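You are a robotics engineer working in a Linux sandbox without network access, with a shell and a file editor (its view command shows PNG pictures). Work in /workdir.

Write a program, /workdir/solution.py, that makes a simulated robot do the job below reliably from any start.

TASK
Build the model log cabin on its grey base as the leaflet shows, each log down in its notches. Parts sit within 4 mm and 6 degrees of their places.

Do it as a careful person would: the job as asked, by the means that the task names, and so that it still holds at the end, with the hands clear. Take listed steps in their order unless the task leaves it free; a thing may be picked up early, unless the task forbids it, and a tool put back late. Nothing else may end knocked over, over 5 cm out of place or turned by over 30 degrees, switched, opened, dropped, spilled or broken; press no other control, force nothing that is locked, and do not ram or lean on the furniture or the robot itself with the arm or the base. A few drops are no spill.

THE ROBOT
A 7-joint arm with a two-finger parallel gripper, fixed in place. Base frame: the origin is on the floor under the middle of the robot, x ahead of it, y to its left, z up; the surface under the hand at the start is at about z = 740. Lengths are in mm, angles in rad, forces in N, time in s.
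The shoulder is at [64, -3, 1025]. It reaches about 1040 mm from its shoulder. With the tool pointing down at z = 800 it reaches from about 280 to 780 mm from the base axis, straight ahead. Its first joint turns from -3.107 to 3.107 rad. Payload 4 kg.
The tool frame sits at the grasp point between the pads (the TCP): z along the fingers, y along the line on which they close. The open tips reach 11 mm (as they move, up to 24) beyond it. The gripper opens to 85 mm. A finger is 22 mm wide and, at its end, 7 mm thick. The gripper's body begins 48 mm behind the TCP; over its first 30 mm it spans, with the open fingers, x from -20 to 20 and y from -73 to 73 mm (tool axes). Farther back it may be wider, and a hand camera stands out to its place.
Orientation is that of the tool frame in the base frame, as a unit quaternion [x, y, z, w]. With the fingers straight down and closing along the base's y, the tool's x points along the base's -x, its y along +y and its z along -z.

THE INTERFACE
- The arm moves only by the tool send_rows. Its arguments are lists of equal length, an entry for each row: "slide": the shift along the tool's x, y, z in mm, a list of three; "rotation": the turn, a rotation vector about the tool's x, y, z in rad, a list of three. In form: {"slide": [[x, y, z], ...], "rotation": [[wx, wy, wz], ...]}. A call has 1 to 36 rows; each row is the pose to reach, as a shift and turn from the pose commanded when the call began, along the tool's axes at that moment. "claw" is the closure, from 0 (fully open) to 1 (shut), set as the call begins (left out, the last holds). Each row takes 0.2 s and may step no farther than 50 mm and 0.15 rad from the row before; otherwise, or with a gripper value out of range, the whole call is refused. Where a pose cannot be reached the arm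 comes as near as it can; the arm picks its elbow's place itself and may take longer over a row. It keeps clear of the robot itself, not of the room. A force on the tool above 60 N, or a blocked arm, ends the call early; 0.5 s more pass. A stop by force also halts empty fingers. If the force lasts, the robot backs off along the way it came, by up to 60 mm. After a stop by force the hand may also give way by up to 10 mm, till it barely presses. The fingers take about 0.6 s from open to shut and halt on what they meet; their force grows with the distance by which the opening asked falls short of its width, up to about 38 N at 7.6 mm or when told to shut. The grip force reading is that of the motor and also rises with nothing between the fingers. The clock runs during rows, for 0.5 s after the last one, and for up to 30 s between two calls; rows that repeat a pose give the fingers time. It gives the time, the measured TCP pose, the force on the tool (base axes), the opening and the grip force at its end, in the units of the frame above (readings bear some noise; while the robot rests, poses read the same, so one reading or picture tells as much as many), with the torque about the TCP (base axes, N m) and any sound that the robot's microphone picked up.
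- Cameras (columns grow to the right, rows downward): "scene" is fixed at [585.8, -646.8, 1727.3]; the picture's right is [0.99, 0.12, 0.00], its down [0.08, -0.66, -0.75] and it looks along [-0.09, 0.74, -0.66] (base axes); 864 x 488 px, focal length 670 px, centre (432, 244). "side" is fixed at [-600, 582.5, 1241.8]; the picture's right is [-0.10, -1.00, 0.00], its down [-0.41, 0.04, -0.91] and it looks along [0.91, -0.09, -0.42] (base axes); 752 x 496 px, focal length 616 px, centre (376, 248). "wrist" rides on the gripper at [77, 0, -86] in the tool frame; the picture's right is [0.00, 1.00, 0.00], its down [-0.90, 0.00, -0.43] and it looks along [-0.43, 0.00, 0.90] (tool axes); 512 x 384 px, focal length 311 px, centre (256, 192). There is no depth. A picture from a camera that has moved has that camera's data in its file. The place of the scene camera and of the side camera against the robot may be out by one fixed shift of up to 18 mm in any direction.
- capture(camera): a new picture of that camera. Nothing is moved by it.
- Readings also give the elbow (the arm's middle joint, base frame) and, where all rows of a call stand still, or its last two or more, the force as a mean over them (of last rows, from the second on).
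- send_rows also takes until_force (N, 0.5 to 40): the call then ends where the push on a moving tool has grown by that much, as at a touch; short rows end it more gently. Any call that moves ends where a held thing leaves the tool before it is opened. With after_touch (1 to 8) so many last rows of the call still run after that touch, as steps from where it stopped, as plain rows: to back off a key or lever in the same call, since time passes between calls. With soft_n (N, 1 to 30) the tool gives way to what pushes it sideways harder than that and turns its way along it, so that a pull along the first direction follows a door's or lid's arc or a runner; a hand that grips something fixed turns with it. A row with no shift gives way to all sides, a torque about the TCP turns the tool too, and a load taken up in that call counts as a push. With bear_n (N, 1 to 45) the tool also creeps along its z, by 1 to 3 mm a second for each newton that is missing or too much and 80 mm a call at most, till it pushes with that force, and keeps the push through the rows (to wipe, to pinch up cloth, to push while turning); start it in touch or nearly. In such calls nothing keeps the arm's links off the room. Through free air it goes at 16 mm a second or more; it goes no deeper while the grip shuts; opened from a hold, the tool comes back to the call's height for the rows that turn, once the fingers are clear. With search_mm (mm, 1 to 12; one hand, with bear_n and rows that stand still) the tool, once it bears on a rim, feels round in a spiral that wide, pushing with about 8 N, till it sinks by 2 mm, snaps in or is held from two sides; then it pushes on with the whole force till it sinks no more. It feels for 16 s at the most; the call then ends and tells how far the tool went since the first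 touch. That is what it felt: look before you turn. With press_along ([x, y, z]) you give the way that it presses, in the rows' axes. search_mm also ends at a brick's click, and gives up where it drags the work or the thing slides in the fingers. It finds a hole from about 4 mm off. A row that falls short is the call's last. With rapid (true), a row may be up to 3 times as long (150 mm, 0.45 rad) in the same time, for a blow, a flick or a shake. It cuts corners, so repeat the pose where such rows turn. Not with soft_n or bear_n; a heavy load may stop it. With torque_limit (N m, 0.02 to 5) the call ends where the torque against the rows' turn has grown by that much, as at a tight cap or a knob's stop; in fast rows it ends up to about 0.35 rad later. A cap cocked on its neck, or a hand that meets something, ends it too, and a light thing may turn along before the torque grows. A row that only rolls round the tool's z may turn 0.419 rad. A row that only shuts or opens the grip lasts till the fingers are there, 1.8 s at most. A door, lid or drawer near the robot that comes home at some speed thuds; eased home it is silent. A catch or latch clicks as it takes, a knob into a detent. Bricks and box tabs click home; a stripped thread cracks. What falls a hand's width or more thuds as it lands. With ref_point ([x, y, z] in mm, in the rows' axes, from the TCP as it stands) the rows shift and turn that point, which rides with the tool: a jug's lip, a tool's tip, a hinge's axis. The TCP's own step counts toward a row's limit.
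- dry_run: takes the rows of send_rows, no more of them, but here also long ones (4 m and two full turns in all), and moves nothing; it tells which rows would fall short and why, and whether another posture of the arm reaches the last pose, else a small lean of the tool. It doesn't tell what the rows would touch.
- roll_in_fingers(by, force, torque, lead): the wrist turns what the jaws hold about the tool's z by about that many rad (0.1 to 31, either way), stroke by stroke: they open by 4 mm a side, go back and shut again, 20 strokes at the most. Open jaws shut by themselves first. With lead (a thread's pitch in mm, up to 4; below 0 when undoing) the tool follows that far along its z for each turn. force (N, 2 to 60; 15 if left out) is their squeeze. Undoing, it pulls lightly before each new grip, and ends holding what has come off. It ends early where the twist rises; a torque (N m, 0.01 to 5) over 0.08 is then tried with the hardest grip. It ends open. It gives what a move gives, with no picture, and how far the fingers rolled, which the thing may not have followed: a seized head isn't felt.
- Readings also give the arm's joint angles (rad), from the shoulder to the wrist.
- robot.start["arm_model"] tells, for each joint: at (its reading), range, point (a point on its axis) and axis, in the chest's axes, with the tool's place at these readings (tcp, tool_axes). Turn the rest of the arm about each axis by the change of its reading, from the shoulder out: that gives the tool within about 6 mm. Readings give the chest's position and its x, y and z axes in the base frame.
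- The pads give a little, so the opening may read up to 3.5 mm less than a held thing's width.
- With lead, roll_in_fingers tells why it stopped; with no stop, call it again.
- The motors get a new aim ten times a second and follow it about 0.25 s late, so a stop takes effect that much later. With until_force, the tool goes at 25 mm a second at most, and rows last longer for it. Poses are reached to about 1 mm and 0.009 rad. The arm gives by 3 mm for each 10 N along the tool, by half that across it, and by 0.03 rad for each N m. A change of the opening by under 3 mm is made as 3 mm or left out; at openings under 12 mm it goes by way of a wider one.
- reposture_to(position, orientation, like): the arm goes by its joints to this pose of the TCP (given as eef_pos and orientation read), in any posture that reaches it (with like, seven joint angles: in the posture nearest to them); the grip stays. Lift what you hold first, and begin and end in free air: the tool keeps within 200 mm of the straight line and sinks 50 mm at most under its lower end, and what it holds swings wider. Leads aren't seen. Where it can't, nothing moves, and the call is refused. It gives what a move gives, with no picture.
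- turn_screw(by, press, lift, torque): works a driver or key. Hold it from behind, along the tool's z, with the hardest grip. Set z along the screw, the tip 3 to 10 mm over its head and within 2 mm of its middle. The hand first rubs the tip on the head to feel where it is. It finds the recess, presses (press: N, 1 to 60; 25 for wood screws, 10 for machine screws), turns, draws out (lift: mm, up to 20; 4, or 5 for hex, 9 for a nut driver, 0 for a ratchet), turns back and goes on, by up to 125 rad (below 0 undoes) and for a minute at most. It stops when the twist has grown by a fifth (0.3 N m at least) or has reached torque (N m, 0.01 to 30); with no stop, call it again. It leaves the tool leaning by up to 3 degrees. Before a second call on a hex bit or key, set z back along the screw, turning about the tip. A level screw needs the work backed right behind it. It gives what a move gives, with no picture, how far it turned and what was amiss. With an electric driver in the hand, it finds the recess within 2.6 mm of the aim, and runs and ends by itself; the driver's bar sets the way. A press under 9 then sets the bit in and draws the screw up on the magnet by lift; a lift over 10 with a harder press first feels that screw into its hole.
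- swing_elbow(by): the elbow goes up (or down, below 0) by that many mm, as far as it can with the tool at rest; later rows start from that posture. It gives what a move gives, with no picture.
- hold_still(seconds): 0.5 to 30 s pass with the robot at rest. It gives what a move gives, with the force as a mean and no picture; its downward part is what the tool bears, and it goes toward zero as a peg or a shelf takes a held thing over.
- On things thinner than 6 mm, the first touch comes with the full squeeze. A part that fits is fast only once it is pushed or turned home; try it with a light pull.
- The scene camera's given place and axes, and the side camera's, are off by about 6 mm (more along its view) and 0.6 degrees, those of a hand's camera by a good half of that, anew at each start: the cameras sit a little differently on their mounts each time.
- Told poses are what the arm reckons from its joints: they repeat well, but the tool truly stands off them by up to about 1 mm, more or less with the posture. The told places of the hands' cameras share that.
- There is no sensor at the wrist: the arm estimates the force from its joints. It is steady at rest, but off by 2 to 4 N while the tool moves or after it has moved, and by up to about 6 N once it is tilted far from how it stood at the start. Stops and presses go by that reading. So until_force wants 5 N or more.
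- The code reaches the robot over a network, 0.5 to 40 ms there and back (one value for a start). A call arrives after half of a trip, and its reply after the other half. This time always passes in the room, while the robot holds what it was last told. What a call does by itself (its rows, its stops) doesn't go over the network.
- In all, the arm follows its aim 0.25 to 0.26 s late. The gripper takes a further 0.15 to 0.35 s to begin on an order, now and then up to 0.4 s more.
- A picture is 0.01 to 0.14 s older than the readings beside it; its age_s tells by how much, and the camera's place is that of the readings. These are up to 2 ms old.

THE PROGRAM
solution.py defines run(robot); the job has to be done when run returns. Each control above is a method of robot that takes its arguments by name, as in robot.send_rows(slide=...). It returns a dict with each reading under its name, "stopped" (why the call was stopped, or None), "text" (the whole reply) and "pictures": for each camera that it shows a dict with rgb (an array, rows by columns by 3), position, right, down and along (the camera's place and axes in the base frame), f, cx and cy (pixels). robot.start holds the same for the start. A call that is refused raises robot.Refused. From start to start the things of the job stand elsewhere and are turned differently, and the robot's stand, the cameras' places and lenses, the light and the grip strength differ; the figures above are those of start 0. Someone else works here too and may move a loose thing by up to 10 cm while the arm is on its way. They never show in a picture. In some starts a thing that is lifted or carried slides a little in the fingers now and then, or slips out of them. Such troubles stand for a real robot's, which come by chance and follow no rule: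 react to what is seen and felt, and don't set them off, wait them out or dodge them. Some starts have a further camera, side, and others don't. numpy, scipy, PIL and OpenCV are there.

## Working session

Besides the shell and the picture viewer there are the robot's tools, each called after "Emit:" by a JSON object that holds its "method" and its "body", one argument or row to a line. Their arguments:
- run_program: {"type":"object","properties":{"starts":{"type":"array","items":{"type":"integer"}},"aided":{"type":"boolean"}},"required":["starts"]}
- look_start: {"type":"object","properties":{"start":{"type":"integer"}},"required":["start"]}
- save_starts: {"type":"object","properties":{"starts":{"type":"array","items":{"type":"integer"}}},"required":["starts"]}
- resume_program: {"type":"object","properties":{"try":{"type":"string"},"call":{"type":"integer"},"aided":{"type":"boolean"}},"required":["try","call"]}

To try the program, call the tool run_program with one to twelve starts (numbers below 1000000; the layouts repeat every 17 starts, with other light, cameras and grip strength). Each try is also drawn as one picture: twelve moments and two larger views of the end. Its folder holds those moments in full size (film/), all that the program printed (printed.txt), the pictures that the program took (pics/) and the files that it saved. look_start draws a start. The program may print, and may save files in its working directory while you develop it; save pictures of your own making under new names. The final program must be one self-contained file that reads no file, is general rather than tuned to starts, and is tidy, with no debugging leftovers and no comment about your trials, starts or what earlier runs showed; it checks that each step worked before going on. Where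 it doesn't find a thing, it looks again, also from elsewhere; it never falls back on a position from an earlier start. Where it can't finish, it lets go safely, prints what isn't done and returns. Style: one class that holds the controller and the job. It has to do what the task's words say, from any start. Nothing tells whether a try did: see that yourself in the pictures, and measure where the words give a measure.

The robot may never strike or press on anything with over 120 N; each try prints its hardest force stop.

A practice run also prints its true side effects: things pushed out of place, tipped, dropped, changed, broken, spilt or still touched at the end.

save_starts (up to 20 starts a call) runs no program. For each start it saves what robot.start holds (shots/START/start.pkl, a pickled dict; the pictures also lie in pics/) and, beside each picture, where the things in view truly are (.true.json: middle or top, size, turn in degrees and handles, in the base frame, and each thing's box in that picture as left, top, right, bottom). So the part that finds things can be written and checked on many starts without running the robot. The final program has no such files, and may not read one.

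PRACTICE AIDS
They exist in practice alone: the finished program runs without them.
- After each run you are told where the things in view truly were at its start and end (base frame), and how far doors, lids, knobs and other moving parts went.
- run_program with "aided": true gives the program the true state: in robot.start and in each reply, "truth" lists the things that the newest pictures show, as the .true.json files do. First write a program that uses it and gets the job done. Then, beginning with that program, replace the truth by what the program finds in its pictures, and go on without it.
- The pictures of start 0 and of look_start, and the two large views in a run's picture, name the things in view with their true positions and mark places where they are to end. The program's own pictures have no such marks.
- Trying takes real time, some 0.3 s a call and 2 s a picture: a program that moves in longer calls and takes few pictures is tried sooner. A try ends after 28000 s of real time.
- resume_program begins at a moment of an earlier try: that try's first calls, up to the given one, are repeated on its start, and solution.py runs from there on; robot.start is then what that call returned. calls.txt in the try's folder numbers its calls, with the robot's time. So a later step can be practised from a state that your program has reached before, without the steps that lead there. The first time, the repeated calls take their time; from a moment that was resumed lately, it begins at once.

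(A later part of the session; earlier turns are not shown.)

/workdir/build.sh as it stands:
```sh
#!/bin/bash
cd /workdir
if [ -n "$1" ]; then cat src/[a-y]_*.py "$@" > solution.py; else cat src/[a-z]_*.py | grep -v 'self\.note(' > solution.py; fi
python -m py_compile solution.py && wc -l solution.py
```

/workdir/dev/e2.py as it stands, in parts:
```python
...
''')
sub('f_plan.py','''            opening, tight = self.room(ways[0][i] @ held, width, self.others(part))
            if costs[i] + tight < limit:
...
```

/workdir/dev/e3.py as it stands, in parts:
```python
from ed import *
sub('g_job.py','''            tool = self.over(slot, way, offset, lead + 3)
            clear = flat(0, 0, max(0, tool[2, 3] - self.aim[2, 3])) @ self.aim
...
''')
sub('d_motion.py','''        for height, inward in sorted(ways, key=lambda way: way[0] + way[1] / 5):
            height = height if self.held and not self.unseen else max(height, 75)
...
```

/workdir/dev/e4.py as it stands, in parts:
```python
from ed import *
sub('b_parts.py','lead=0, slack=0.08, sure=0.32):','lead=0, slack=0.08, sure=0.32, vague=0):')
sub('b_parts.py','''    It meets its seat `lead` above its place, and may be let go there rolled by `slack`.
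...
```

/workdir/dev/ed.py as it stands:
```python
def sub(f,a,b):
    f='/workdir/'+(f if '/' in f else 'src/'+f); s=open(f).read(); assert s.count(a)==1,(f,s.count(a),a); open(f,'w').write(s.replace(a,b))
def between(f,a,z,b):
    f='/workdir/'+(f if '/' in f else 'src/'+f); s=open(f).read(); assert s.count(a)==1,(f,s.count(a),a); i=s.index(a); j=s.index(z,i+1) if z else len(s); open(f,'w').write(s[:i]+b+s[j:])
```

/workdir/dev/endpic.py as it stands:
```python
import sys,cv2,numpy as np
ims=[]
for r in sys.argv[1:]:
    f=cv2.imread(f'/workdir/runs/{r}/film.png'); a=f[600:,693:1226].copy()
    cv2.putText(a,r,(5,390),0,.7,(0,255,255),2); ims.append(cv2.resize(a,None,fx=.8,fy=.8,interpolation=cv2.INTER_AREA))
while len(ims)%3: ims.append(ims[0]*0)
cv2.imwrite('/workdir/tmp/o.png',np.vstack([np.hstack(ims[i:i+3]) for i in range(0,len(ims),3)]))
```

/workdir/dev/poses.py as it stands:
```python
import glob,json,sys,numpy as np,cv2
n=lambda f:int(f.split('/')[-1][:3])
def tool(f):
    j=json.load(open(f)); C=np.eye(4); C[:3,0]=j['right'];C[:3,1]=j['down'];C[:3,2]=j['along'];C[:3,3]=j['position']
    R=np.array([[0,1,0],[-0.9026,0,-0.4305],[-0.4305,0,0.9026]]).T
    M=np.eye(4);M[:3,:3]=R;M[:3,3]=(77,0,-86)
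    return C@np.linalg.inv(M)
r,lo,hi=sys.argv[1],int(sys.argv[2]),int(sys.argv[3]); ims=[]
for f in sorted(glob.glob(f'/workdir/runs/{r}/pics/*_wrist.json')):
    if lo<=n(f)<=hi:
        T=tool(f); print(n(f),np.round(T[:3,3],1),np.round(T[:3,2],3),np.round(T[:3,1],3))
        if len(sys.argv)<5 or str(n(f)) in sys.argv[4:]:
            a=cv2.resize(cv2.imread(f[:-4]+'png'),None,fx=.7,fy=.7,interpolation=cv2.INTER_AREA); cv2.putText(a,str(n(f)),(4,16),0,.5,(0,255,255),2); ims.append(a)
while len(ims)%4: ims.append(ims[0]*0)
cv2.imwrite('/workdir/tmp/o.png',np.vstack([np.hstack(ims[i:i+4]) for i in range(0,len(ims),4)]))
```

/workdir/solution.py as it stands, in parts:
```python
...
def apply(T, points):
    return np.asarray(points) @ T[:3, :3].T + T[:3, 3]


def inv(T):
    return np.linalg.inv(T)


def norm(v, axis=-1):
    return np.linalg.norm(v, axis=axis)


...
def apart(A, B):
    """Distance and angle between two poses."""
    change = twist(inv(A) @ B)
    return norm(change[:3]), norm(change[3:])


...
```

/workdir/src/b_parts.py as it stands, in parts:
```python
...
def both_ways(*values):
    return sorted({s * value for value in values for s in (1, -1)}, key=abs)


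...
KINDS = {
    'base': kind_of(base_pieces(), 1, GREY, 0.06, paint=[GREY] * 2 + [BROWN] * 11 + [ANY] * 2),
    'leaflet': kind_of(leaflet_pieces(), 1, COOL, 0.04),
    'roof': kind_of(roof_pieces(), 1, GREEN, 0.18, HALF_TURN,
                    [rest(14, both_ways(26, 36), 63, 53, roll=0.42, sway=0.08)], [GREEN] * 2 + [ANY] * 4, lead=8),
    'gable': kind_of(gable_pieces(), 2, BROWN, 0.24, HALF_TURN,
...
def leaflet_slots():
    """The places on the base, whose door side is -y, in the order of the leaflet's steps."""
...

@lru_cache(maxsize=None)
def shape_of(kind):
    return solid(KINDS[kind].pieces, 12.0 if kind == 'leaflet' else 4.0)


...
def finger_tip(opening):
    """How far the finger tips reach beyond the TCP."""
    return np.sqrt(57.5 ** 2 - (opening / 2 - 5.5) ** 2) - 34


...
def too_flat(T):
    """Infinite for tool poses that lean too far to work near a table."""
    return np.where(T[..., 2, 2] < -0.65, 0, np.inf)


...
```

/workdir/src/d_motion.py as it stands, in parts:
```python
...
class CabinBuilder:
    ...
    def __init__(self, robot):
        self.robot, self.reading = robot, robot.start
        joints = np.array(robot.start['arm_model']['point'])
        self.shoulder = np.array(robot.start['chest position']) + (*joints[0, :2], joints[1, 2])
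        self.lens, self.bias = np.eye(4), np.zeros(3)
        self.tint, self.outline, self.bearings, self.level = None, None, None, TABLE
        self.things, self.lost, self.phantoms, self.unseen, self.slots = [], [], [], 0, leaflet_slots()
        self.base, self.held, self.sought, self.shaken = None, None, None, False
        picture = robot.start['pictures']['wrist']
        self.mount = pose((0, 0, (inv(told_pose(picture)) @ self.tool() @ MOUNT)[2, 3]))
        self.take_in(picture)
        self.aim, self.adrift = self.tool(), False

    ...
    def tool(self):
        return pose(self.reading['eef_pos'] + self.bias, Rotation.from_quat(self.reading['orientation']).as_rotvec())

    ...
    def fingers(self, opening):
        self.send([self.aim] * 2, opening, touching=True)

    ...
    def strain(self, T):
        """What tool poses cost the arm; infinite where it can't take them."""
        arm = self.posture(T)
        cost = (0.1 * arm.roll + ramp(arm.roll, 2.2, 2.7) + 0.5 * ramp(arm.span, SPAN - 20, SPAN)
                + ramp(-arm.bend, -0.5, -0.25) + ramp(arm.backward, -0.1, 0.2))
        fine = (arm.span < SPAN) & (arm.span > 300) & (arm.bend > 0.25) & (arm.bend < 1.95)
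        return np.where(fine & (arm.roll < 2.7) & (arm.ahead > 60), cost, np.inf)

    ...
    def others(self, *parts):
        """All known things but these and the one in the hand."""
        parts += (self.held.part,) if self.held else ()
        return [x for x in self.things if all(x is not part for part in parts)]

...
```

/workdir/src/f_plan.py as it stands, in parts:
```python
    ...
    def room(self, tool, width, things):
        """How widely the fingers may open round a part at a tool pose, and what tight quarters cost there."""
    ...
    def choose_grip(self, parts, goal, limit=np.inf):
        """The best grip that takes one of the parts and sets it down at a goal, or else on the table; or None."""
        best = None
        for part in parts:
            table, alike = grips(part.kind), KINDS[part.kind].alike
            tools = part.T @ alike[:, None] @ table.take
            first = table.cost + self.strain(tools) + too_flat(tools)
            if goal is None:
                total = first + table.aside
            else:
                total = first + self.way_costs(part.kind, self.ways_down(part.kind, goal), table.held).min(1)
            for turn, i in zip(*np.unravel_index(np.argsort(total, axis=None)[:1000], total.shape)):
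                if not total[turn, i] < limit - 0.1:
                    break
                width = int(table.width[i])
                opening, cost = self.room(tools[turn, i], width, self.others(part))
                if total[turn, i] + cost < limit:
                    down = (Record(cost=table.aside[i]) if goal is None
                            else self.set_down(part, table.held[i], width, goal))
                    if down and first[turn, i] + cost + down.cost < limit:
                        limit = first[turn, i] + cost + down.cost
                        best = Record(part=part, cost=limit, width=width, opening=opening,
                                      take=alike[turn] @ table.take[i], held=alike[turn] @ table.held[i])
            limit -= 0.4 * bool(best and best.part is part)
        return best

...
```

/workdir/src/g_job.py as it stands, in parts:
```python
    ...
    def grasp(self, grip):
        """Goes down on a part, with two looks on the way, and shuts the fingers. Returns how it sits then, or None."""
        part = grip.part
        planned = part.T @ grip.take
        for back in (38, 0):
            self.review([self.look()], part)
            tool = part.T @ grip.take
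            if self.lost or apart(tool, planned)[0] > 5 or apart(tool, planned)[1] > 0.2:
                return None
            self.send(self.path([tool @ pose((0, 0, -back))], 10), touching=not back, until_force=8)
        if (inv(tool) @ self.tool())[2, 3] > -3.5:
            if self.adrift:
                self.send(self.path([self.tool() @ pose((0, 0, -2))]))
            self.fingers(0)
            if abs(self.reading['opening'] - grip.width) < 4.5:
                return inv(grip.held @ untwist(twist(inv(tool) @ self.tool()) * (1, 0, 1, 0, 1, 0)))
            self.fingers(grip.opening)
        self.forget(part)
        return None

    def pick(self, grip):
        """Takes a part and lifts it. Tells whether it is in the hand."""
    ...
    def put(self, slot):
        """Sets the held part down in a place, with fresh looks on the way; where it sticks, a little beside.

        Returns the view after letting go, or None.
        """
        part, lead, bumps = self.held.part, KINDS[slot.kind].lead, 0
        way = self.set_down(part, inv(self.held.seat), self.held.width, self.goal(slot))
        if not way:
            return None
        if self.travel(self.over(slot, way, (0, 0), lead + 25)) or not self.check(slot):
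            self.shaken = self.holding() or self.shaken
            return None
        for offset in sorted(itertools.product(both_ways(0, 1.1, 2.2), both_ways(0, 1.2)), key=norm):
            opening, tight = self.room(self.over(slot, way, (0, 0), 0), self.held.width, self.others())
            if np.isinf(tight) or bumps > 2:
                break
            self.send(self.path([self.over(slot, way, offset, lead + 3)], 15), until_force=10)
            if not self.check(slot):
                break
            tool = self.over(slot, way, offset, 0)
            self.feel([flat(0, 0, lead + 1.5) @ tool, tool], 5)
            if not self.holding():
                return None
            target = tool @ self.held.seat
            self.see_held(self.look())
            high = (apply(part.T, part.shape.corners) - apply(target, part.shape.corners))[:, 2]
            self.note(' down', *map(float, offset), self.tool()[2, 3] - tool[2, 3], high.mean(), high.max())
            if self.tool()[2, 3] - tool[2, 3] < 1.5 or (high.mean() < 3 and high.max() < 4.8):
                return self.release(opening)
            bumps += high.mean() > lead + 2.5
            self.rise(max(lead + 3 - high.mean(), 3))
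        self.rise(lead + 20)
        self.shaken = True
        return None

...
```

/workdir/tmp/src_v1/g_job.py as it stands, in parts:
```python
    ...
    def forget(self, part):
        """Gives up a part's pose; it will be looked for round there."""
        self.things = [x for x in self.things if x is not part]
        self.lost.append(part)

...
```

```bash
cd /workdir && cp -r src tmp/src_v1 && cd dev && python - <<'E'
from ed import sub
sub('b_parts.py', '''@lru_cache(maxsize=None)
def grips(kind):
    """Ways to hold a part: the tool's pose in its frame while taking it and once held, and their costs."""''',
'''def breadth(kind, take, width):
    """The least opening at which the fingers pass a part on their way to a pose in its frame."""
    x, y, z = apply(inv(take), shape_of(kind).wire).T
    passed = (np.abs(x) < 11) & (np.abs(y) < width / 2 + 12) & (z < finger_tip(width) - 3)
    return round(2 * np.abs(y[passed]).max(initial=width / 2))


@lru_cache(maxsize=None)
def grips(kind):
    """Ways to hold a part: the tool's pose in its frame while taking it and once held, and their costs."""''')
sub('f_plan.py', '''            first = table.cost + self.strain(tools) + too_flat(tools)
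''', '''            first = table.cost + self.strain(tools) + too_flat(tools)
            for miss in self.misses:
                first += 1.5 * (norm(tools[..., :3, 3] - miss[:3, 3]) < 9) * (tools[..., :3, 2] @ miss[:3, 2] > 0.99)
''')
sub('f_plan.py', '''                opening, cost = self.room(tools[turn, i], width, self.others(part))
''', '''                opening, cost = self.room(tools[turn, i], breadth(part.kind, table.take[i], width), self.others(part))
''')
sub('f_plan.py', '''        """The best grip that takes one of the parts and sets it down at a goal, or else on the table; or None."""
''', '''        """The best grip that takes one of the parts and sets it down at a goal, or else on the table; or None.

        Grips like those that have missed count as worse.
        """
''')
sub('d_motion.py', '''        self.things, self.lost, self.phantoms, self.unseen, self.slots = [], [], [], 0, leaflet_slots()
        self.base, self.held, self.sought, self.shaken = None, None, None, False
''', '''        self.things, self.lost, self.phantoms, self.misses, self.slots = [], [], [], [], leaflet_slots()
        self.base, self.held, self.sought, self.shaken, self.unseen = None, None, None, False, 0
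''')
sub('g_job.py', '''            self.fingers(grip.opening)
        self.forget(part)
        return None
''', '''            self.fingers(grip.opening)
        self.misses.append(tool)
        self.forget(part)
        return None
''')
sub('g_job.py', '''        for offset in sorted(itertools.product(both_ways(0, 1.1, 2.2), both_ways(0, 1.2)), key=norm):
''', '''        offsets = sorted(itertools.product(both_ways(0, 1.1, 2.2), both_ways(0, 1.2)), key=norm)
        for attempt, offset in enumerate(offsets):
''')
sub('g_job.py', '''            if self.tool()[2, 3] - tool[2, 3] < 1.5 or (high.mean() < 3 and high.max() < 4.8):
''', '''            near = 3 + np.clip(lead - 8, 0, attempt)
            if self.tool()[2, 3] - tool[2, 3] < 1.5 or (high.mean() < near and high.max() < near + 1.8):
''')
E
cd .. && ./build.sh && python - <<'E'
import numpy as np, collections, time
import solution as s
for k,K in s.KINDS.items():
    if not K.rests: continue
    g=s.grips(k); t=time.time()
    b=np.array([s.breadth(k,T,int(w)) for T,w in zip(g.take,g.width)])
    roll=np.array([s.apart(a,c)[1] for a,c in zip(g.take,g.held)])
    print(k,len(b),'%.2fs'%(time.time()-t))
    for w in np.unique(g.width):
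        print('  ',w,{round(float(r),2):(int(b[(g.width==w)&(abs(roll-r)<.01)].min()),int(b[(g.width==w)&(abs(roll-r)<.01)].max())) for r in np.unique(np.round(roll[g.width==w],2))})
print(type(s.breadth('gable',s.grips('gable').take[0],12)))
E
```

```text
1786 solution.py
roof 2448 0.29s
   14 {0.0: (14, 14), 0.06: (14, 14), 0.12: (15, 15), 0.18: (15, 15), 0.24: (16, 16), 0.3: (16, 16), 0.36: (14, 16), 0.42: (16, 16)}
gable 2764 0.38s
   12 {0.0: (12, 12), 0.06: (14, 15), 0.12: (16, 17), 0.18: (18, 20), 0.24: (19, 22), 0.3: (21, 24), 0.36: (23, 26), 0.42: (24, 29)}
   61 {0.0: (62, 62)}
long log 3010 0.39s
   22 {0.0: (22, 22), 0.06: (23, 23), 0.12: (23, 23), 0.18: (24, 24), 0.24: (24, 24), 0.3: (25, 25), 0.36: (25, 25), 0.42: (22, 22)}
   24 {0.0: (24, 24)}
cross log 3010 0.24s
   22 {0.0: (22, 22), 0.06: (23, 23), 0.12: (23, 23), 0.18: (24, 24), 0.24: (24, 24), 0.3: (25, 25), 0.36: (25, 25), 0.42: (22, 22)}
   24 {0.0: (24, 24)}
short log 1204 0.10s
   22 {0.0: (22, 22), 0.06: (23, 23), 0.12: (23, 23), 0.18: (24, 24), 0.24: (24, 24), 0.3: (25, 25), 0.36: (24, 25), 0.42: (22, 24)}
   24 {0.0: (24, 24)}
beam 660 0.05s
   12 {0.0: (12, 12), 0.06: (12, 12), 0.12: (13, 13), 0.18: (13, 13), 0.24: (12, 12), 0.3: (12, 12)}
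door 1104 0.09s
   12 {0.0: (12, 12), 0.06: (13, 13), 0.12: (14, 14), 0.18: (16, 16), 0.24: (17, 17), 0.3: (18, 18), 0.36: (19, 19), 0.42: (20, 20)}
   44 {0.0: (44, 44)}
chimney 768 0.06s
   22 {0.0: (22, 22), 0.06: (23, 23), 0.12: (24, 24), 0.18: (25, 25), 0.24: (25, 25), 0.3: (26, 26), 0.36: (27, 27), 0.42: (27, 27)}
<class 'int'>
```

```bash
cd /workdir/dev && python - <<'E'
from ed import sub
sub('g_job.py', '''        Returns the view after letting go, or None.
''', '''        One that keeps stopping deep in its seat is let go there. Returns the view after letting go, or None.
''')
E
cd .. && ./build.sh && awk 'length>120' solution.py | wc -l && cp solution.py tmp/final_v2.py && diff tmp/final_v1.py solution.py
```

```text
1786 solution.py
0
381a382,388
> def breadth(kind, take, width):
>     """The least opening at which the fingers pass a part on their way to a pose in its frame."""
>     x, y, z = apply(inv(take), shape_of(kind).wire).T
>     passed = (np.abs(x) < 11) & (np.abs(y) < width / 2 + 12) & (z < finger_tip(width) - 3)
>     return round(2 * np.abs(y[passed]).max(initial=width / 2))
> 
> 
863,864c870,871
<         self.things, self.lost, self.phantoms, self.unseen, self.slots = [], [], [], 0, leaflet_slots()
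<         self.base, self.held, self.sought, self.shaken = None, None, None, False
---
>         self.things, self.lost, self.phantoms, self.misses, self.slots = [], [], [], [], leaflet_slots()
>         self.base, self.held, self.sought, self.shaken, self.unseen = None, None, None, False, 0
1474c1481,1484
<         """The best grip that takes one of the parts and sets it down at a goal, or else on the table; or None."""
---
>         """The best grip that takes one of the parts and sets it down at a goal, or else on the table; or None.
> 
>         Grips like those that have missed count as worse.
>         """
1479a1490,1491
>             for miss in self.misses:
>                 first += 1.5 * (norm(tools[..., :3, 3] - miss[:3, 3]) < 9) * (tools[..., :3, 2] @ miss[:3, 2] > 0.99)
1488c1500
<                 opening, cost = self.room(tools[turn, i], width, self.others(part))
---
>                 opening, cost = self.room(tools[turn, i], breadth(part.kind, table.take[i], width), self.others(part))
1590a1603
>         self.misses.append(tool)
1635c1648
<         Returns the view after letting go, or None.
---
>         One that keeps stopping deep in its seat is let go there. Returns the view after letting go, or None.
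1644c1657,1658
<         for offset in sorted(itertools.product(both_ways(0, 1.1, 2.2), both_ways(0, 1.2)), key=norm):
---
>         offsets = sorted(itertools.product(both_ways(0, 1.1, 2.2), both_ways(0, 1.2)), key=norm)
>         for attempt, offset in enumerate(offsets):
1658c1672,1673
<             if self.tool()[2, 3] - tool[2, 3] < 1.5 or (high.mean() < 3 and high.max() < 4.8):
---
>             near = 3 + np.clip(lead - 8, 0, attempt)
>             if self.tool()[2, 3] - tool[2, 3] < 1.5 or (high.mean() < near and high.max() < near + 1.8):
```

Emit:
{"method": "run_program", "body": {
  "starts": [888123,348,123457,654321,77777,400019]
}}

```text
start 888123: the program ran to its end; ended at 904 s after 510 calls; force stops 0; side effects: none; picture: runs/037_start888123/film.png
truly, at the start (base frame, mm): cabin base middle [514.0, 468.0, 752.0], turned -47.0 degrees; cabin door middle [356.0, 328.0, 767.0], turned -40.0 degrees; cross log middle [297.0, 476.0, 751.0], turned 48.0 degrees; cross log middle [222.0, 488.0, 751.0], turned 52.0 degrees; long log middle [511.0, 152.0, 751.0], turned -46.0 degrees; short log middle [653.0, -11.0, 751.0], turned -120.0 degrees; short log middle [769.0, -41.0, 751.0], turned 56.0 degrees; cross log middle [47.0, 738.0, 751.0], turned -147.0 degrees; cross log middle [234.0, 634.0, 751.0], turned 47.0 degrees; long log middle [565.0, 167.0, 751.0], turned -39.0 degrees; short log middle [807.0, 32.0, 751.0], turned -40.0 degrees; short log middle [882.0, 133.0, 751.0], turned 28.0 degrees; cross log middle [192.0, 664.0, 751.0], turned 46.0 degrees; cross log middle [118.0, 658.0, 751.0], turned 45.0 degrees; long log middle [603.0, 209.0, 751.0], turned -44.0 degrees; long log middle [647.0, 229.0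, 751.0], turned -46.0 degrees
truly, at the end (base frame, mm): cabin base middle [514.0, 468.0, 752.0], turned -47.0 degrees; cabin door middle [483.0, 439.0, 781.0], turned 133.0 degrees; cross log middle [471.0, 523.0, 765.0], turned 42.0 degrees; cross log middle [566.0, 420.0, 765.0], turned 42.0 degrees; long log middle [553.0, 505.0, 798.0], turned -47.0 degrees; short log middle [443.0, 482.0, 776.0], turned 133.0 degrees; short log middle [524.0, 396.0, 798.0], turned -47.0 degrees; cross log middle [566.0, 421.0, 809.0], turned -137.0 degrees; cross log middle [471.0, 523.0, 787.0], turned 43.0 degrees; long log middle [554.0, 504.0, 776.0], turned 133.0 degrees; short log middle [443.0, 483.0, 798.0], turned 133.0 degrees; short log middle [524.0, 396.0, 776.0], turned -47.0 degrees; cross log middle [566.0, 420.0, 787.0], turned 43.0 degrees; cross log middle [471.0, 524.0, 809.0], turned 43.0 degrees; long log middle [483.0, 439.0, 820.0], turned 133.0 degrees; long log middle [553.0, 505.0, 820.0], turned -47.0 degrees
The cabin is built.

start 348: the program ran to its end; ended at 778 s after 506 calls; force stops 0; side effects: none; picture: runs/037_start348/film.png
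truly, at the start (base frame, mm): cabin base middle [562.0, 102.0, 752.0], turned -97.0 degrees; cabin door middle [426.0, -9.0, 767.0], turned -100.0 degrees; cross log middle [389.0, 210.0, 751.0], turned -63.0 degrees; cross log middle [438.0, 333.0, 751.0], turned 0.0 degrees; long log middle [380.0, -111.0, 751.0], turned -90.0 degrees; short log middle [375.0, -355.0, 751.0], turned -23.0 degrees; short log middle [566.0, -316.0, 751.0], turned 115.0 degrees; cross log middle [416.0, 382.0, 751.0], turned 3.0 degrees; cross log middle [410.0, 474.0, 751.0], turned -28.0 degrees; long log middle [422.0, -150.0, 751.0], turned -90.0 degrees; short log middle [468.0, -232.0, 751.0], turned -82.0 degrees; short log middle [726.0, 5.0, 751.0], turned -104.0 degrees; cross log middle [613.0, 528.0, 751.0], turned -34.0 degrees; cross log middle [483.0, 609.0, 751.0], turned 78.0 degrees; long log middle [577.0, -140.0, 751.0], turned -93.0 degrees; long log middle [524.0, -149.0, 751.0], turned -96.0 degrees
truly, at the end (base frame, mm): cabin base middle [562.0, 102.0, 752.0], turned -97.0 degrees; cabin door middle [521.0, 108.0, 781.0], turned -97.0 degrees; cross log middle [577.0, 171.0, 765.0], turned 174.0 degrees; cross log middle [561.0, 32.0, 765.0], turned -6.0 degrees; long log middle [521.0, 108.0, 820.0], turned 83.0 degrees; short log middle [514.0, 48.0, 798.0], turned -97.0 degrees; short log middle [528.0, 167.0, 798.0], turned 84.0 degrees; cross log middle [576.0, 172.0, 787.0], turned -6.0 degrees; cross log middle [560.0, 33.0, 787.0], turned -7.0 degrees; long log middle [616.0, 97.0, 820.0], turned 83.0 degrees; short log middle [514.0, 48.0, 776.0], turned -97.0 degrees; short log middle [528.0, 166.0, 776.0], turned 84.0 degrees; cross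 log middle [560.0, 33.0, 809.0], turned -7.0 degrees; cross log middle [576.0, 172.0, 809.0], turned -7.0 degrees; long log middle [616.0, 97.0, 776.0], turned 83.0 degrees; long log middle [616.0, 96.0, 798.0], turned 83.0 degrees
Not finished: no chimney is to be found. Not in place: chimney (step 11).

start 123457: the program ran to its end; ended at 664 s after 399 calls; force stops 0; side effects: none; picture: runs/037_start123457/film.png
truly, at the start (base frame, mm): cabin base middle [709.0, 25.0, 752.0], turned -4.0 degrees; cabin door middle [528.0, -94.0, 767.0], turned -108.0 degrees; cross log middle [529.0, 166.0, 751.0], turned 0.0 degrees; cross log middle [541.0, 226.0, 751.0], turned 174.0 degrees; long log middle [450.0, -279.0, 751.0], turned -88.0 degrees; short log middle [485.0, -441.0, 751.0], turned -57.0 degrees; short log middle [614.0, -470.0, 751.0], turned -108.0 degrees; cross log middle [550.0, 281.0, 751.0], turned -8.0 degrees; cross log middle [548.0, 358.0, 751.0], turned 168.0 degrees; long log middle [503.0, -252.0, 751.0], turned -91.0 degrees; short log middle [724.0, -321.0, 751.0], turned 99.0 degrees; short log middle [499.0, -569.0, 751.0], turned 174.0 degrees; cross log middle [486.0, 529.0, 751.0], turned -46.0 degrees; cross log middle [625.0, 523.0, 751.0], turned -114.0 degrees; long log middle [578.0, -298.0, 751.0], turned -90.0 degrees; long log middle [627.0, -274.0, 751.0], turned -86.0 degrees
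truly, at the end (base frame, mm): cabin base middle [709.0, 25.0, 752.0], turned -4.0 degrees; cabin door middle [705.0, -16.0, 781.0], turned 175.0 degrees; cross log middle [640.0, 36.0, 765.0], turned 86.0 degrees; cross log middle [779.0, 26.0, 765.0], turned 85.0 degrees; long log middle [713.0, 79.0, 820.0], turned -4.0 degrees; short log middle [765.0, -21.0, 776.0], turned -4.0 degrees; short log middle [646.0, -12.0, 798.0], turned 176.0 degrees; cross log middle [639.0, 37.0, 787.0], turned 85.0 degrees; cross log middle [779.0, 26.0, 787.0], turned -94.0 degrees; long log middle [713.0, 79.0, 798.0], turned -4.0 degrees; short log middle [646.0, -12.0, 776.0], turned 176.0 degrees; short log middle [765.0, -20.0, 798.0], turned -4.0 degrees; cross log middle [779.0, 27.0, 809.0], turned 86.0 degrees; cross log middle [639.0, 36.0, 809.0], turned -94.0 degrees; long log middle [706.0, -16.0, 820.0], turned -4.0 degrees; long log middle [712.0, 79.0, 776.0], turned -4.0 degrees
The cabin is built.

start 654321: the program ran to its end; ended at 718 s after 437 calls; force stops 0; side effects: none; picture: runs/037_start654321/film.png
truly, at the start (base frame, mm): cabin base middle [562.0, 102.0, 752.0], turned -97.0 degrees; cabin door middle [426.0, -9.0, 767.0], turned -100.0 degrees; cross log middle [389.0, 210.0, 751.0], turned -63.0 degrees; cross log middle [438.0, 333.0, 751.0], turned 0.0 degrees; long log middle [380.0, -111.0, 751.0], turned -90.0 degrees; short log middle [375.0, -355.0, 751.0], turned -23.0 degrees; short log middle [566.0, -316.0, 751.0], turned 115.0 degrees; cross log middle [416.0, 382.0, 751.0], turned 3.0 degrees; cross log middle [410.0, 474.0, 751.0], turned -28.0 degrees; long log middle [422.0, -150.0,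 751.0], turned -90.0 degrees; short log middle [468.0, -232.0, 751.0], turned -82.0 degrees; short log middle [726.0, 5.0, 751.0], turned -104.0 degrees; cross log middle [613.0, 528.0, 751.0], turned -34.0 degrees; cross log middle [483.0, 609.0, 751.0], turned 78.0 degrees; long log middle [577.0, -140.0, 751.0], turned -93.0 degrees; long log middle [524.0, -149.0, 751.0], turned -96.0 degrees
truly, at the end (base frame, mm): cabin base middle [562.0, 102.0, 752.0], turned -97.0 degrees; cabin door middle [521.0, 107.0, 781.0], turned -96.0 degrees; cross log middle [576.0, 171.0, 765.0], turned 173.0 degrees; cross log middle [560.0, 32.0, 765.0], turned -7.0 degrees; long log middle [521.0, 107.0, 820.0], turned 83.0 degrees; short log middle [513.0, 47.0, 798.0], turned -97.0 degrees; short log middle [527.0, 166.0, 798.0], turned 84.0 degrees; cross log middle [576.0, 171.0, 787.0], turned -7.0 degrees; cross log middle [560.0, 31.0, 787.0], turned -7.0 degrees; long log middle [616.0, 96.0, 820.0], turned 83.0 degrees; short log middle [513.0, 48.0, 776.0], turned -97.0 degrees; short log middle [528.0, 166.0, 776.0], turned 84.0 degrees; cross log middle [560.0, 31.0, 809.0], turned -7.0 degrees; cross log middle [576.0, 170.0, 809.0], turned -7.0 degrees; long log middle [616.0, 96.0, 776.0], turned 83.0 degrees; long log middle [615.0, 95.0, 798.0], turned 83.0 degrees
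The cabin is built.

start 77777: the program ran to its end; ended at 645 s after 402 calls; force stops 0; side effects: none; picture: runs/037_start77777/film.png
truly, at the start (base frame, mm): cabin base middle [476.0, 360.0, 752.0], turned -36.0 degrees; cabin door middle [440.0, 175.0, 767.0], turned -72.0 degrees; cross log middle [216.0, 394.0, 751.0], turned -49.0 degrees; cross log middle [83.0, 380.0, 751.0], turned -47.0 degrees; long log middle [509.0, 5.0, 751.0], turned -57.0 degrees; short log middle [696.0, -146.0, 751.0], turned -140.0 degrees; short log middle [750.0, -31.0, 751.0], turned -159.0 degrees; cross log middle [358.0, 269.0, 751.0], turned 141.0 degrees; cross log middle [139.0, 488.0, 751.0], turned 39.0 degrees; long log middle [549.0, 58.0, 751.0], turned -39.0 degrees; short log middle [795.0, 119.0, 751.0], turned -164.0 degrees; short log middle [744.0, 258.0, 751.0], turned -40.0 degrees; cross log middle [80.0, 633.0, 751.0], turned 45.0 degrees; cross log middle [108.0, 560.0, 751.0], turned 38.0 degrees; long log middle [584.0, 89.0, 751.0], turned -45.0 degrees; long log middle [615.0, 140.0, 751.0], turned -34.0 degrees
truly, at the end (base frame, mm): cabin base middle [476.0, 360.0, 752.0], turned -36.0 degrees; cabin door middle [452.0, 326.0, 781.0], turned 144.0 degrees; cross log middle [537.0, 325.0, 765.0], turned -126.0 degrees; cross log middle [537.0, 324.0, 787.0], turned -126.0 degrees; long log middle [507.0, 405.0, 820.0], turned -36.0 degrees; short log middle [404.0, 361.0, 798.0], turned 145.0 degrees; short log middle [500.0, 292.0, 776.0], turned -36.0 degrees; cross log middle [423.0, 407.0, 765.0], turned -126.0 degrees; cross log middle [424.0, 407.0, 787.0], turned 55.0 degrees; long log middle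 [452.0, 327.0, 820.0], turned -36.0 degrees; short log middle [404.0, 361.0, 776.0], turned 144.0 degrees; short log middle [500.0, 292.0, 798.0], turned -36.0 degrees; cross log middle [537.0, 325.0, 809.0], turned 55.0 degrees; cross log middle [423.0, 407.0, 809.0], turned 55.0 degrees; long log middle [508.0, 405.0, 798.0], turned -36.0 degrees; long log middle [508.0, 404.0, 776.0], turned -36.0 degrees
The cabin is built.

start 400019: the program ran to its end; ended at 651 s after 390 calls; force stops 0; side effects: none; picture: runs/037_start400019/film.png
truly, at the start (base frame, mm): cabin base middle [514.0, 468.0, 752.0], turned -47.0 degrees; cabin door middle [356.0, 328.0, 767.0], turned -40.0 degrees; cross log middle [297.0, 476.0, 751.0], turned 48.0 degrees; cross log middle [222.0, 489.0, 751.0], turned 52.0 degrees; long log middle [511.0, 152.0, 751.0], turned -46.0 degrees; short log middle [653.0, -11.0, 751.0], turned -120.0 degrees; short log middle [769.0, -41.0, 751.0], turned 56.0 degrees; cross log middle [47.0, 738.0, 751.0], turned -147.0 degrees; cross log middle [234.0, 634.0, 751.0], turned 47.0 degrees; long log middle [565.0, 167.0, 751.0], turned -39.0 degrees; short log middle [807.0, 33.0, 751.0], turned -40.0 degrees; short log middle [882.0, 134.0, 751.0], turned 28.0 degrees; cross log middle [192.0, 665.0, 751.0], turned 46.0 degrees; cross log middle [118.0, 658.0, 751.0], turned 45.0 degrees; long log middle [603.0, 209.0, 751.0], turned -44.0 degrees; long log middle [647.0, 229.0, 751.0], turned -46.0 degrees
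truly, at the end (base frame, mm): cabin base middle [514.0, 468.0, 752.0], turned -47.0 degrees; cabin door middle [483.0, 440.0, 781.0], turned 133.0 degrees; cross log middle [471.0, 524.0, 765.0], turned 43.0 degrees; cross log middle [566.0, 421.0, 765.0], turned 42.0 degrees; long log middle [554.0, 505.0, 798.0], turned -47.0 degrees; short log middle [443.0, 484.0, 776.0], turned 133.0 degrees; short log middle [524.0, 397.0, 798.0], turned -47.0 degrees; cross log middle [566.0, 421.0, 809.0], turned -137.0 degrees; cross log middle [472.0, 524.0, 787.0], turned 43.0 degrees; long log middle [554.0, 505.0, 776.0], turned -47.0 degrees; short log middle [443.0, 484.0, 798.0], turned 133.0 degrees; short log middle [524.0, 396.0, 776.0], turned -47.0 degrees; cross log middle [566.0, 421.0, 787.0], turned 43.0 degrees; cross log middle [471.0, 524.0, 809.0], turned 43.0 degrees; long log middle [483.0, 440.0, 820.0], turned 133.0 degrees; long log middle [554.0, 505.0, 820.0], turned 133.0 degrees
The cabin is built.
```

```bash
cd /workdir/dev && R=$(ls ../runs | grep ^037_); python endpic.py $R; cp ../tmp/o.png ../tmp/o2.png; rm -f ../tmp/e?.png; python events.py $R; python poses.py 037_start348 415 560 0 | head -70
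```

```text
037_start123457 [('321', 4)]
037_start348 [('414', 64)]
037_start400019 []
037_start654321 [('194', 4), ('252', 4), ('399', 4)]
037_start77777 []
037_start888123 [('326', 4), ('363', 4), ('383', 8), ('411', 4), ('457', 4)]
10
416 [373.2  17.8 908.9] [ 0.146  0.399 -0.905] [ 0.204 -0.907 -0.367]
418 [398.6  89.8 915.6] [-0.004  0.002 -1.   ] [ 0.259 -0.966 -0.003]
420 [339.7 140.4 909.7] [ 0.328 -0.273 -0.904] [ 0.274 -0.889  0.368]
425 [ 234.4  426.4 1058.5] [ 0.095  0.227 -0.969] [ 0.925 -0.381  0.001]
427 [ 342.4  363.7 1058.8] [ 0.149  0.197 -0.969] [ 0.791 -0.612 -0.003]
429 [ 429.3  276.4 1058. ] [ 0.195  0.15  -0.969] [ 0.601 -0.799 -0.003]
431 [ 489.7  168.3 1058.2] [ 0.226  0.094 -0.97 ] [ 0.368 -0.93  -0.004]
433 [ 519.    46.6 1058.1] [ 0.243  0.031 -0.97 ] [ 0.104 -0.994 -0.005]
435 [ 515.   -76.7 1058.9] [ 0.24  -0.042 -0.97 ] [-0.165 -0.986  0.002]
437 [ 478.3 -195.8 1058.6] [ 0.221 -0.102 -0.97 ] [-0.421 -0.907 -0.001]
439 [ 411.1 -300.1 1058.4] [ 0.187 -0.156 -0.97 ] [-0.647 -0.762 -0.003]
441 [ 318.5 -381.8 1058.6] [ 0.135 -0.204 -0.97 ] [-0.83  -0.558  0.002]
443 [ 378.2 -470.  1059.1] [ 0.243 -0.355 -0.903] [-0.829 -0.56  -0.002]
445 [ 491.4 -368.  1058.8] [ 0.325 -0.282 -0.902] [-0.653 -0.758  0.002]
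447 [ 574.4 -239.7 1058.3] [ 0.388 -0.183 -0.903] [-0.423 -0.906  0.002]
449 [ 619.3  -94.2 1058.7] [ 0.426 -0.069 -0.902] [-0.166 -0.986 -0.003]
451 [ 624.5   58.6 1058. ] [ 0.428  0.043 -0.903] [ 0.1   -0.995  0.001]
453 [ 588.1  206.6 1058.1] [ 0.401  0.155 -0.903] [ 0.364 -0.932  0.002]
455 [ 514.6  340.2 1058.3] [ 0.344  0.258 -0.903] [ 0.599 -0.8    0.   ]
457 [ 407.6  448.1 1058.3] [ 0.263  0.339 -0.903] [ 0.789 -0.614 -0.001]
459 [ 275.8  525.  1058.5] [ 0.163  0.396 -0.904] [ 0.924 -0.382 -0.001]
462 [ 339.8  681.9 1058.4] [ 0.167  0.399 -0.902] [ 0.924 -0.381  0.002]
464 [ 511.7  582.4 1058.7] [ 0.266  0.341 -0.902] [ 0.792 -0.611  0.002]
466 [ 651.   440.9 1059. ] [ 0.345  0.262 -0.901] [ 0.6   -0.8   -0.003]
468 [ 747.   268.1 1059. ] [ 0.402  0.159 -0.902] [ 0.366 -0.931 -0.001]
470 [ 793.7   75.7 1058.7] [ 0.428  0.045 -0.902] [ 0.104 -0.994  0.   ]
472 [ 787.1 -122.9 1058.4] [ 0.424 -0.072 -0.903] [-0.169 -0.986 -0.001]
474 [ 727.6 -311.7 1059.1] [ 0.389 -0.182 -0.903] [-0.424 -0.906  0.   ]
476 [ 620.4 -477.7 1058.7] [ 0.327 -0.278 -0.903] [-0.65  -0.76  -0.002]
478 [ 473.8 -610.7 1058.9] [ 0.24  -0.355 -0.903] [-0.829 -0.559 -0.   ]
482 [ 173.4 -455.1 1052.9] [ 0.033 -0.123 -0.992] [-0.97  -0.242 -0.002]
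484 [ 297.8 -405.  1052.5] [ 0.062 -0.108 -0.992] [-0.863 -0.506  0.001]
486 [ 402.2 -321.4 1052.4] [ 0.089 -0.085 -0.992] [-0.686 -0.727  0.001]
488 [ 478.8 -212.  1051.6] [ 0.112 -0.061 -0.992] [-0.45  -0.893  0.004]
490 [ 521.5  -85.5 1051.7] [ 0.125 -0.026 -0.992] [-0.181 -0.984  0.004]
492 [ 527.6   47.9 1052.4] [ 0.127  0.01  -0.992] [ 0.102 -0.995  0.003]
494 [ 494.7  178.3 1052.1] [ 0.117  0.045 -0.992] [ 0.375 -0.927  0.003]
496 [ 426.9  292.6 1052. ] [ 0.098  0.077 -0.992] [ 0.625 -0.781  0.002]
498 [ 329.8  384.2 1052. ] [ 0.072  0.1   -0.992] [ 0.818 -0.576  0.002]
500 [ 210.5  444.6 1052.3] [ 0.041  0.116 -0.992] [ 0.948 -0.318  0.002]
502 [  79.2  469.7 1052.4] [ 0.006  0.122 -0.993] [ 0.999 -0.04   0.002]
504 [  81.8  519.1 1060.5] [ 0.015  0.334 -0.942] [ 0.999 -0.041  0.002]
506 [ 227.1  492.2 1060.2] [ 0.108  0.322 -0.94 ] [ 0.947 -0.321 -0.001]
508 [ 359.1  425.5 1059.9] [ 0.192  0.278 -0.941] [ 0.821 -0.571 -0.001]
510 [ 466.3  323.7 1059.9] [ 0.265  0.212 -0.941] [ 0.623 -0.782 -0.001]
512 [ 540.8  196.  1059.2] [ 0.312  0.132 -0.941] [ 0.378 -0.926 -0.004]
514 [ 576.7   53.  1059.9] [ 0.341  0.035 -0.939] [ 0.101 -0.995  0.   ]
516 [ 570.2  -95.  1059.4] [ 0.334 -0.055 -0.941] [-0.181 -0.984 -0.006]
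518 [ 523.5 -234.6 1060. ] [ 0.303 -0.157 -0.94 ] [-0.456 -0.89   0.002]
520 [ 438.1 -355.9 1059.1] [ 0.244 -0.228 -0.943] [-0.684 -0.729 -0.   ]
522 [ 322.6 -447.9 1060.2] [ 0.172 -0.291 -0.941] [-0.861 -0.509  0.   ]
525 [ 185.1 -503.5 1060.2] [ 0.083 -0.326 -0.942] [-0.969 -0.245 -0.   ]
527 [ 216.5 -628.2 1058.3] [ 0.103 -0.42  -0.902] [-0.971 -0.239  0.   ]
529 [ 386.5 -558.9 1058.6] [ 0.219 -0.373 -0.902] [-0.862 -0.507  0.   ]
531 [ 531.3 -443.7 1057.9] [ 0.313 -0.295 -0.903] [-0.685 -0.728  0.   ]
533 [ 637.2 -292.6 1058.2] [ 0.381 -0.197 -0.903] [-0.454 -0.891  0.003]
535 [ 697.  -117.7 1058.2] [ 0.421 -0.082 -0.903] [-0.187 -0.982  0.002]
537 [ 703.9   65.9 1058.4] [ 0.426  0.041 -0.904] [ 0.1   -0.995  0.002]
539 [ 659.1  245.  1057.7] [ 0.397  0.159 -0.904] [ 0.374 -0.928  0.001]
541 [ 565.9  403.3 1058.4] [ 0.336  0.266 -0.904] [ 0.62  -0.784  0.   ]
543 [ 431.4  529.3 1058.6] [ 0.243  0.352 -0.904] [ 0.82  -0.572 -0.002]
545 [ 267.2  612.6 1058.3] [ 0.14   0.41  -0.901] [ 0.947 -0.322  0.   ]
547 [  85.6  646.1 1058.6] [ 0.02   0.43  -0.902] [ 0.999 -0.042  0.002]Traceback (most recent call last):
  File "/workdir/dev/poses.py", line 15, in <module>
    cv2.imwrite('/workdir/tmp/o.png',np.vstack([np.hstack(ims[i:i+4]) for i in range(0,len(ims),4)]))
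                                     ~~~~~~~~~^^^^^^^^^^^^^^^^^^^^^^^^^^^^^^^^^^^^^^^^^^^^^^^^^^^^^^
    return _nx.concatenate(arrs, 0, dtype=dtype, casting=casting)
           ~~~~~~~~~~~~~~~^^^^^^^^^^^^^^^^^^^^^^^^^^^^^^^^^^^^^^^
ValueError: need at least one array to concatenate
```

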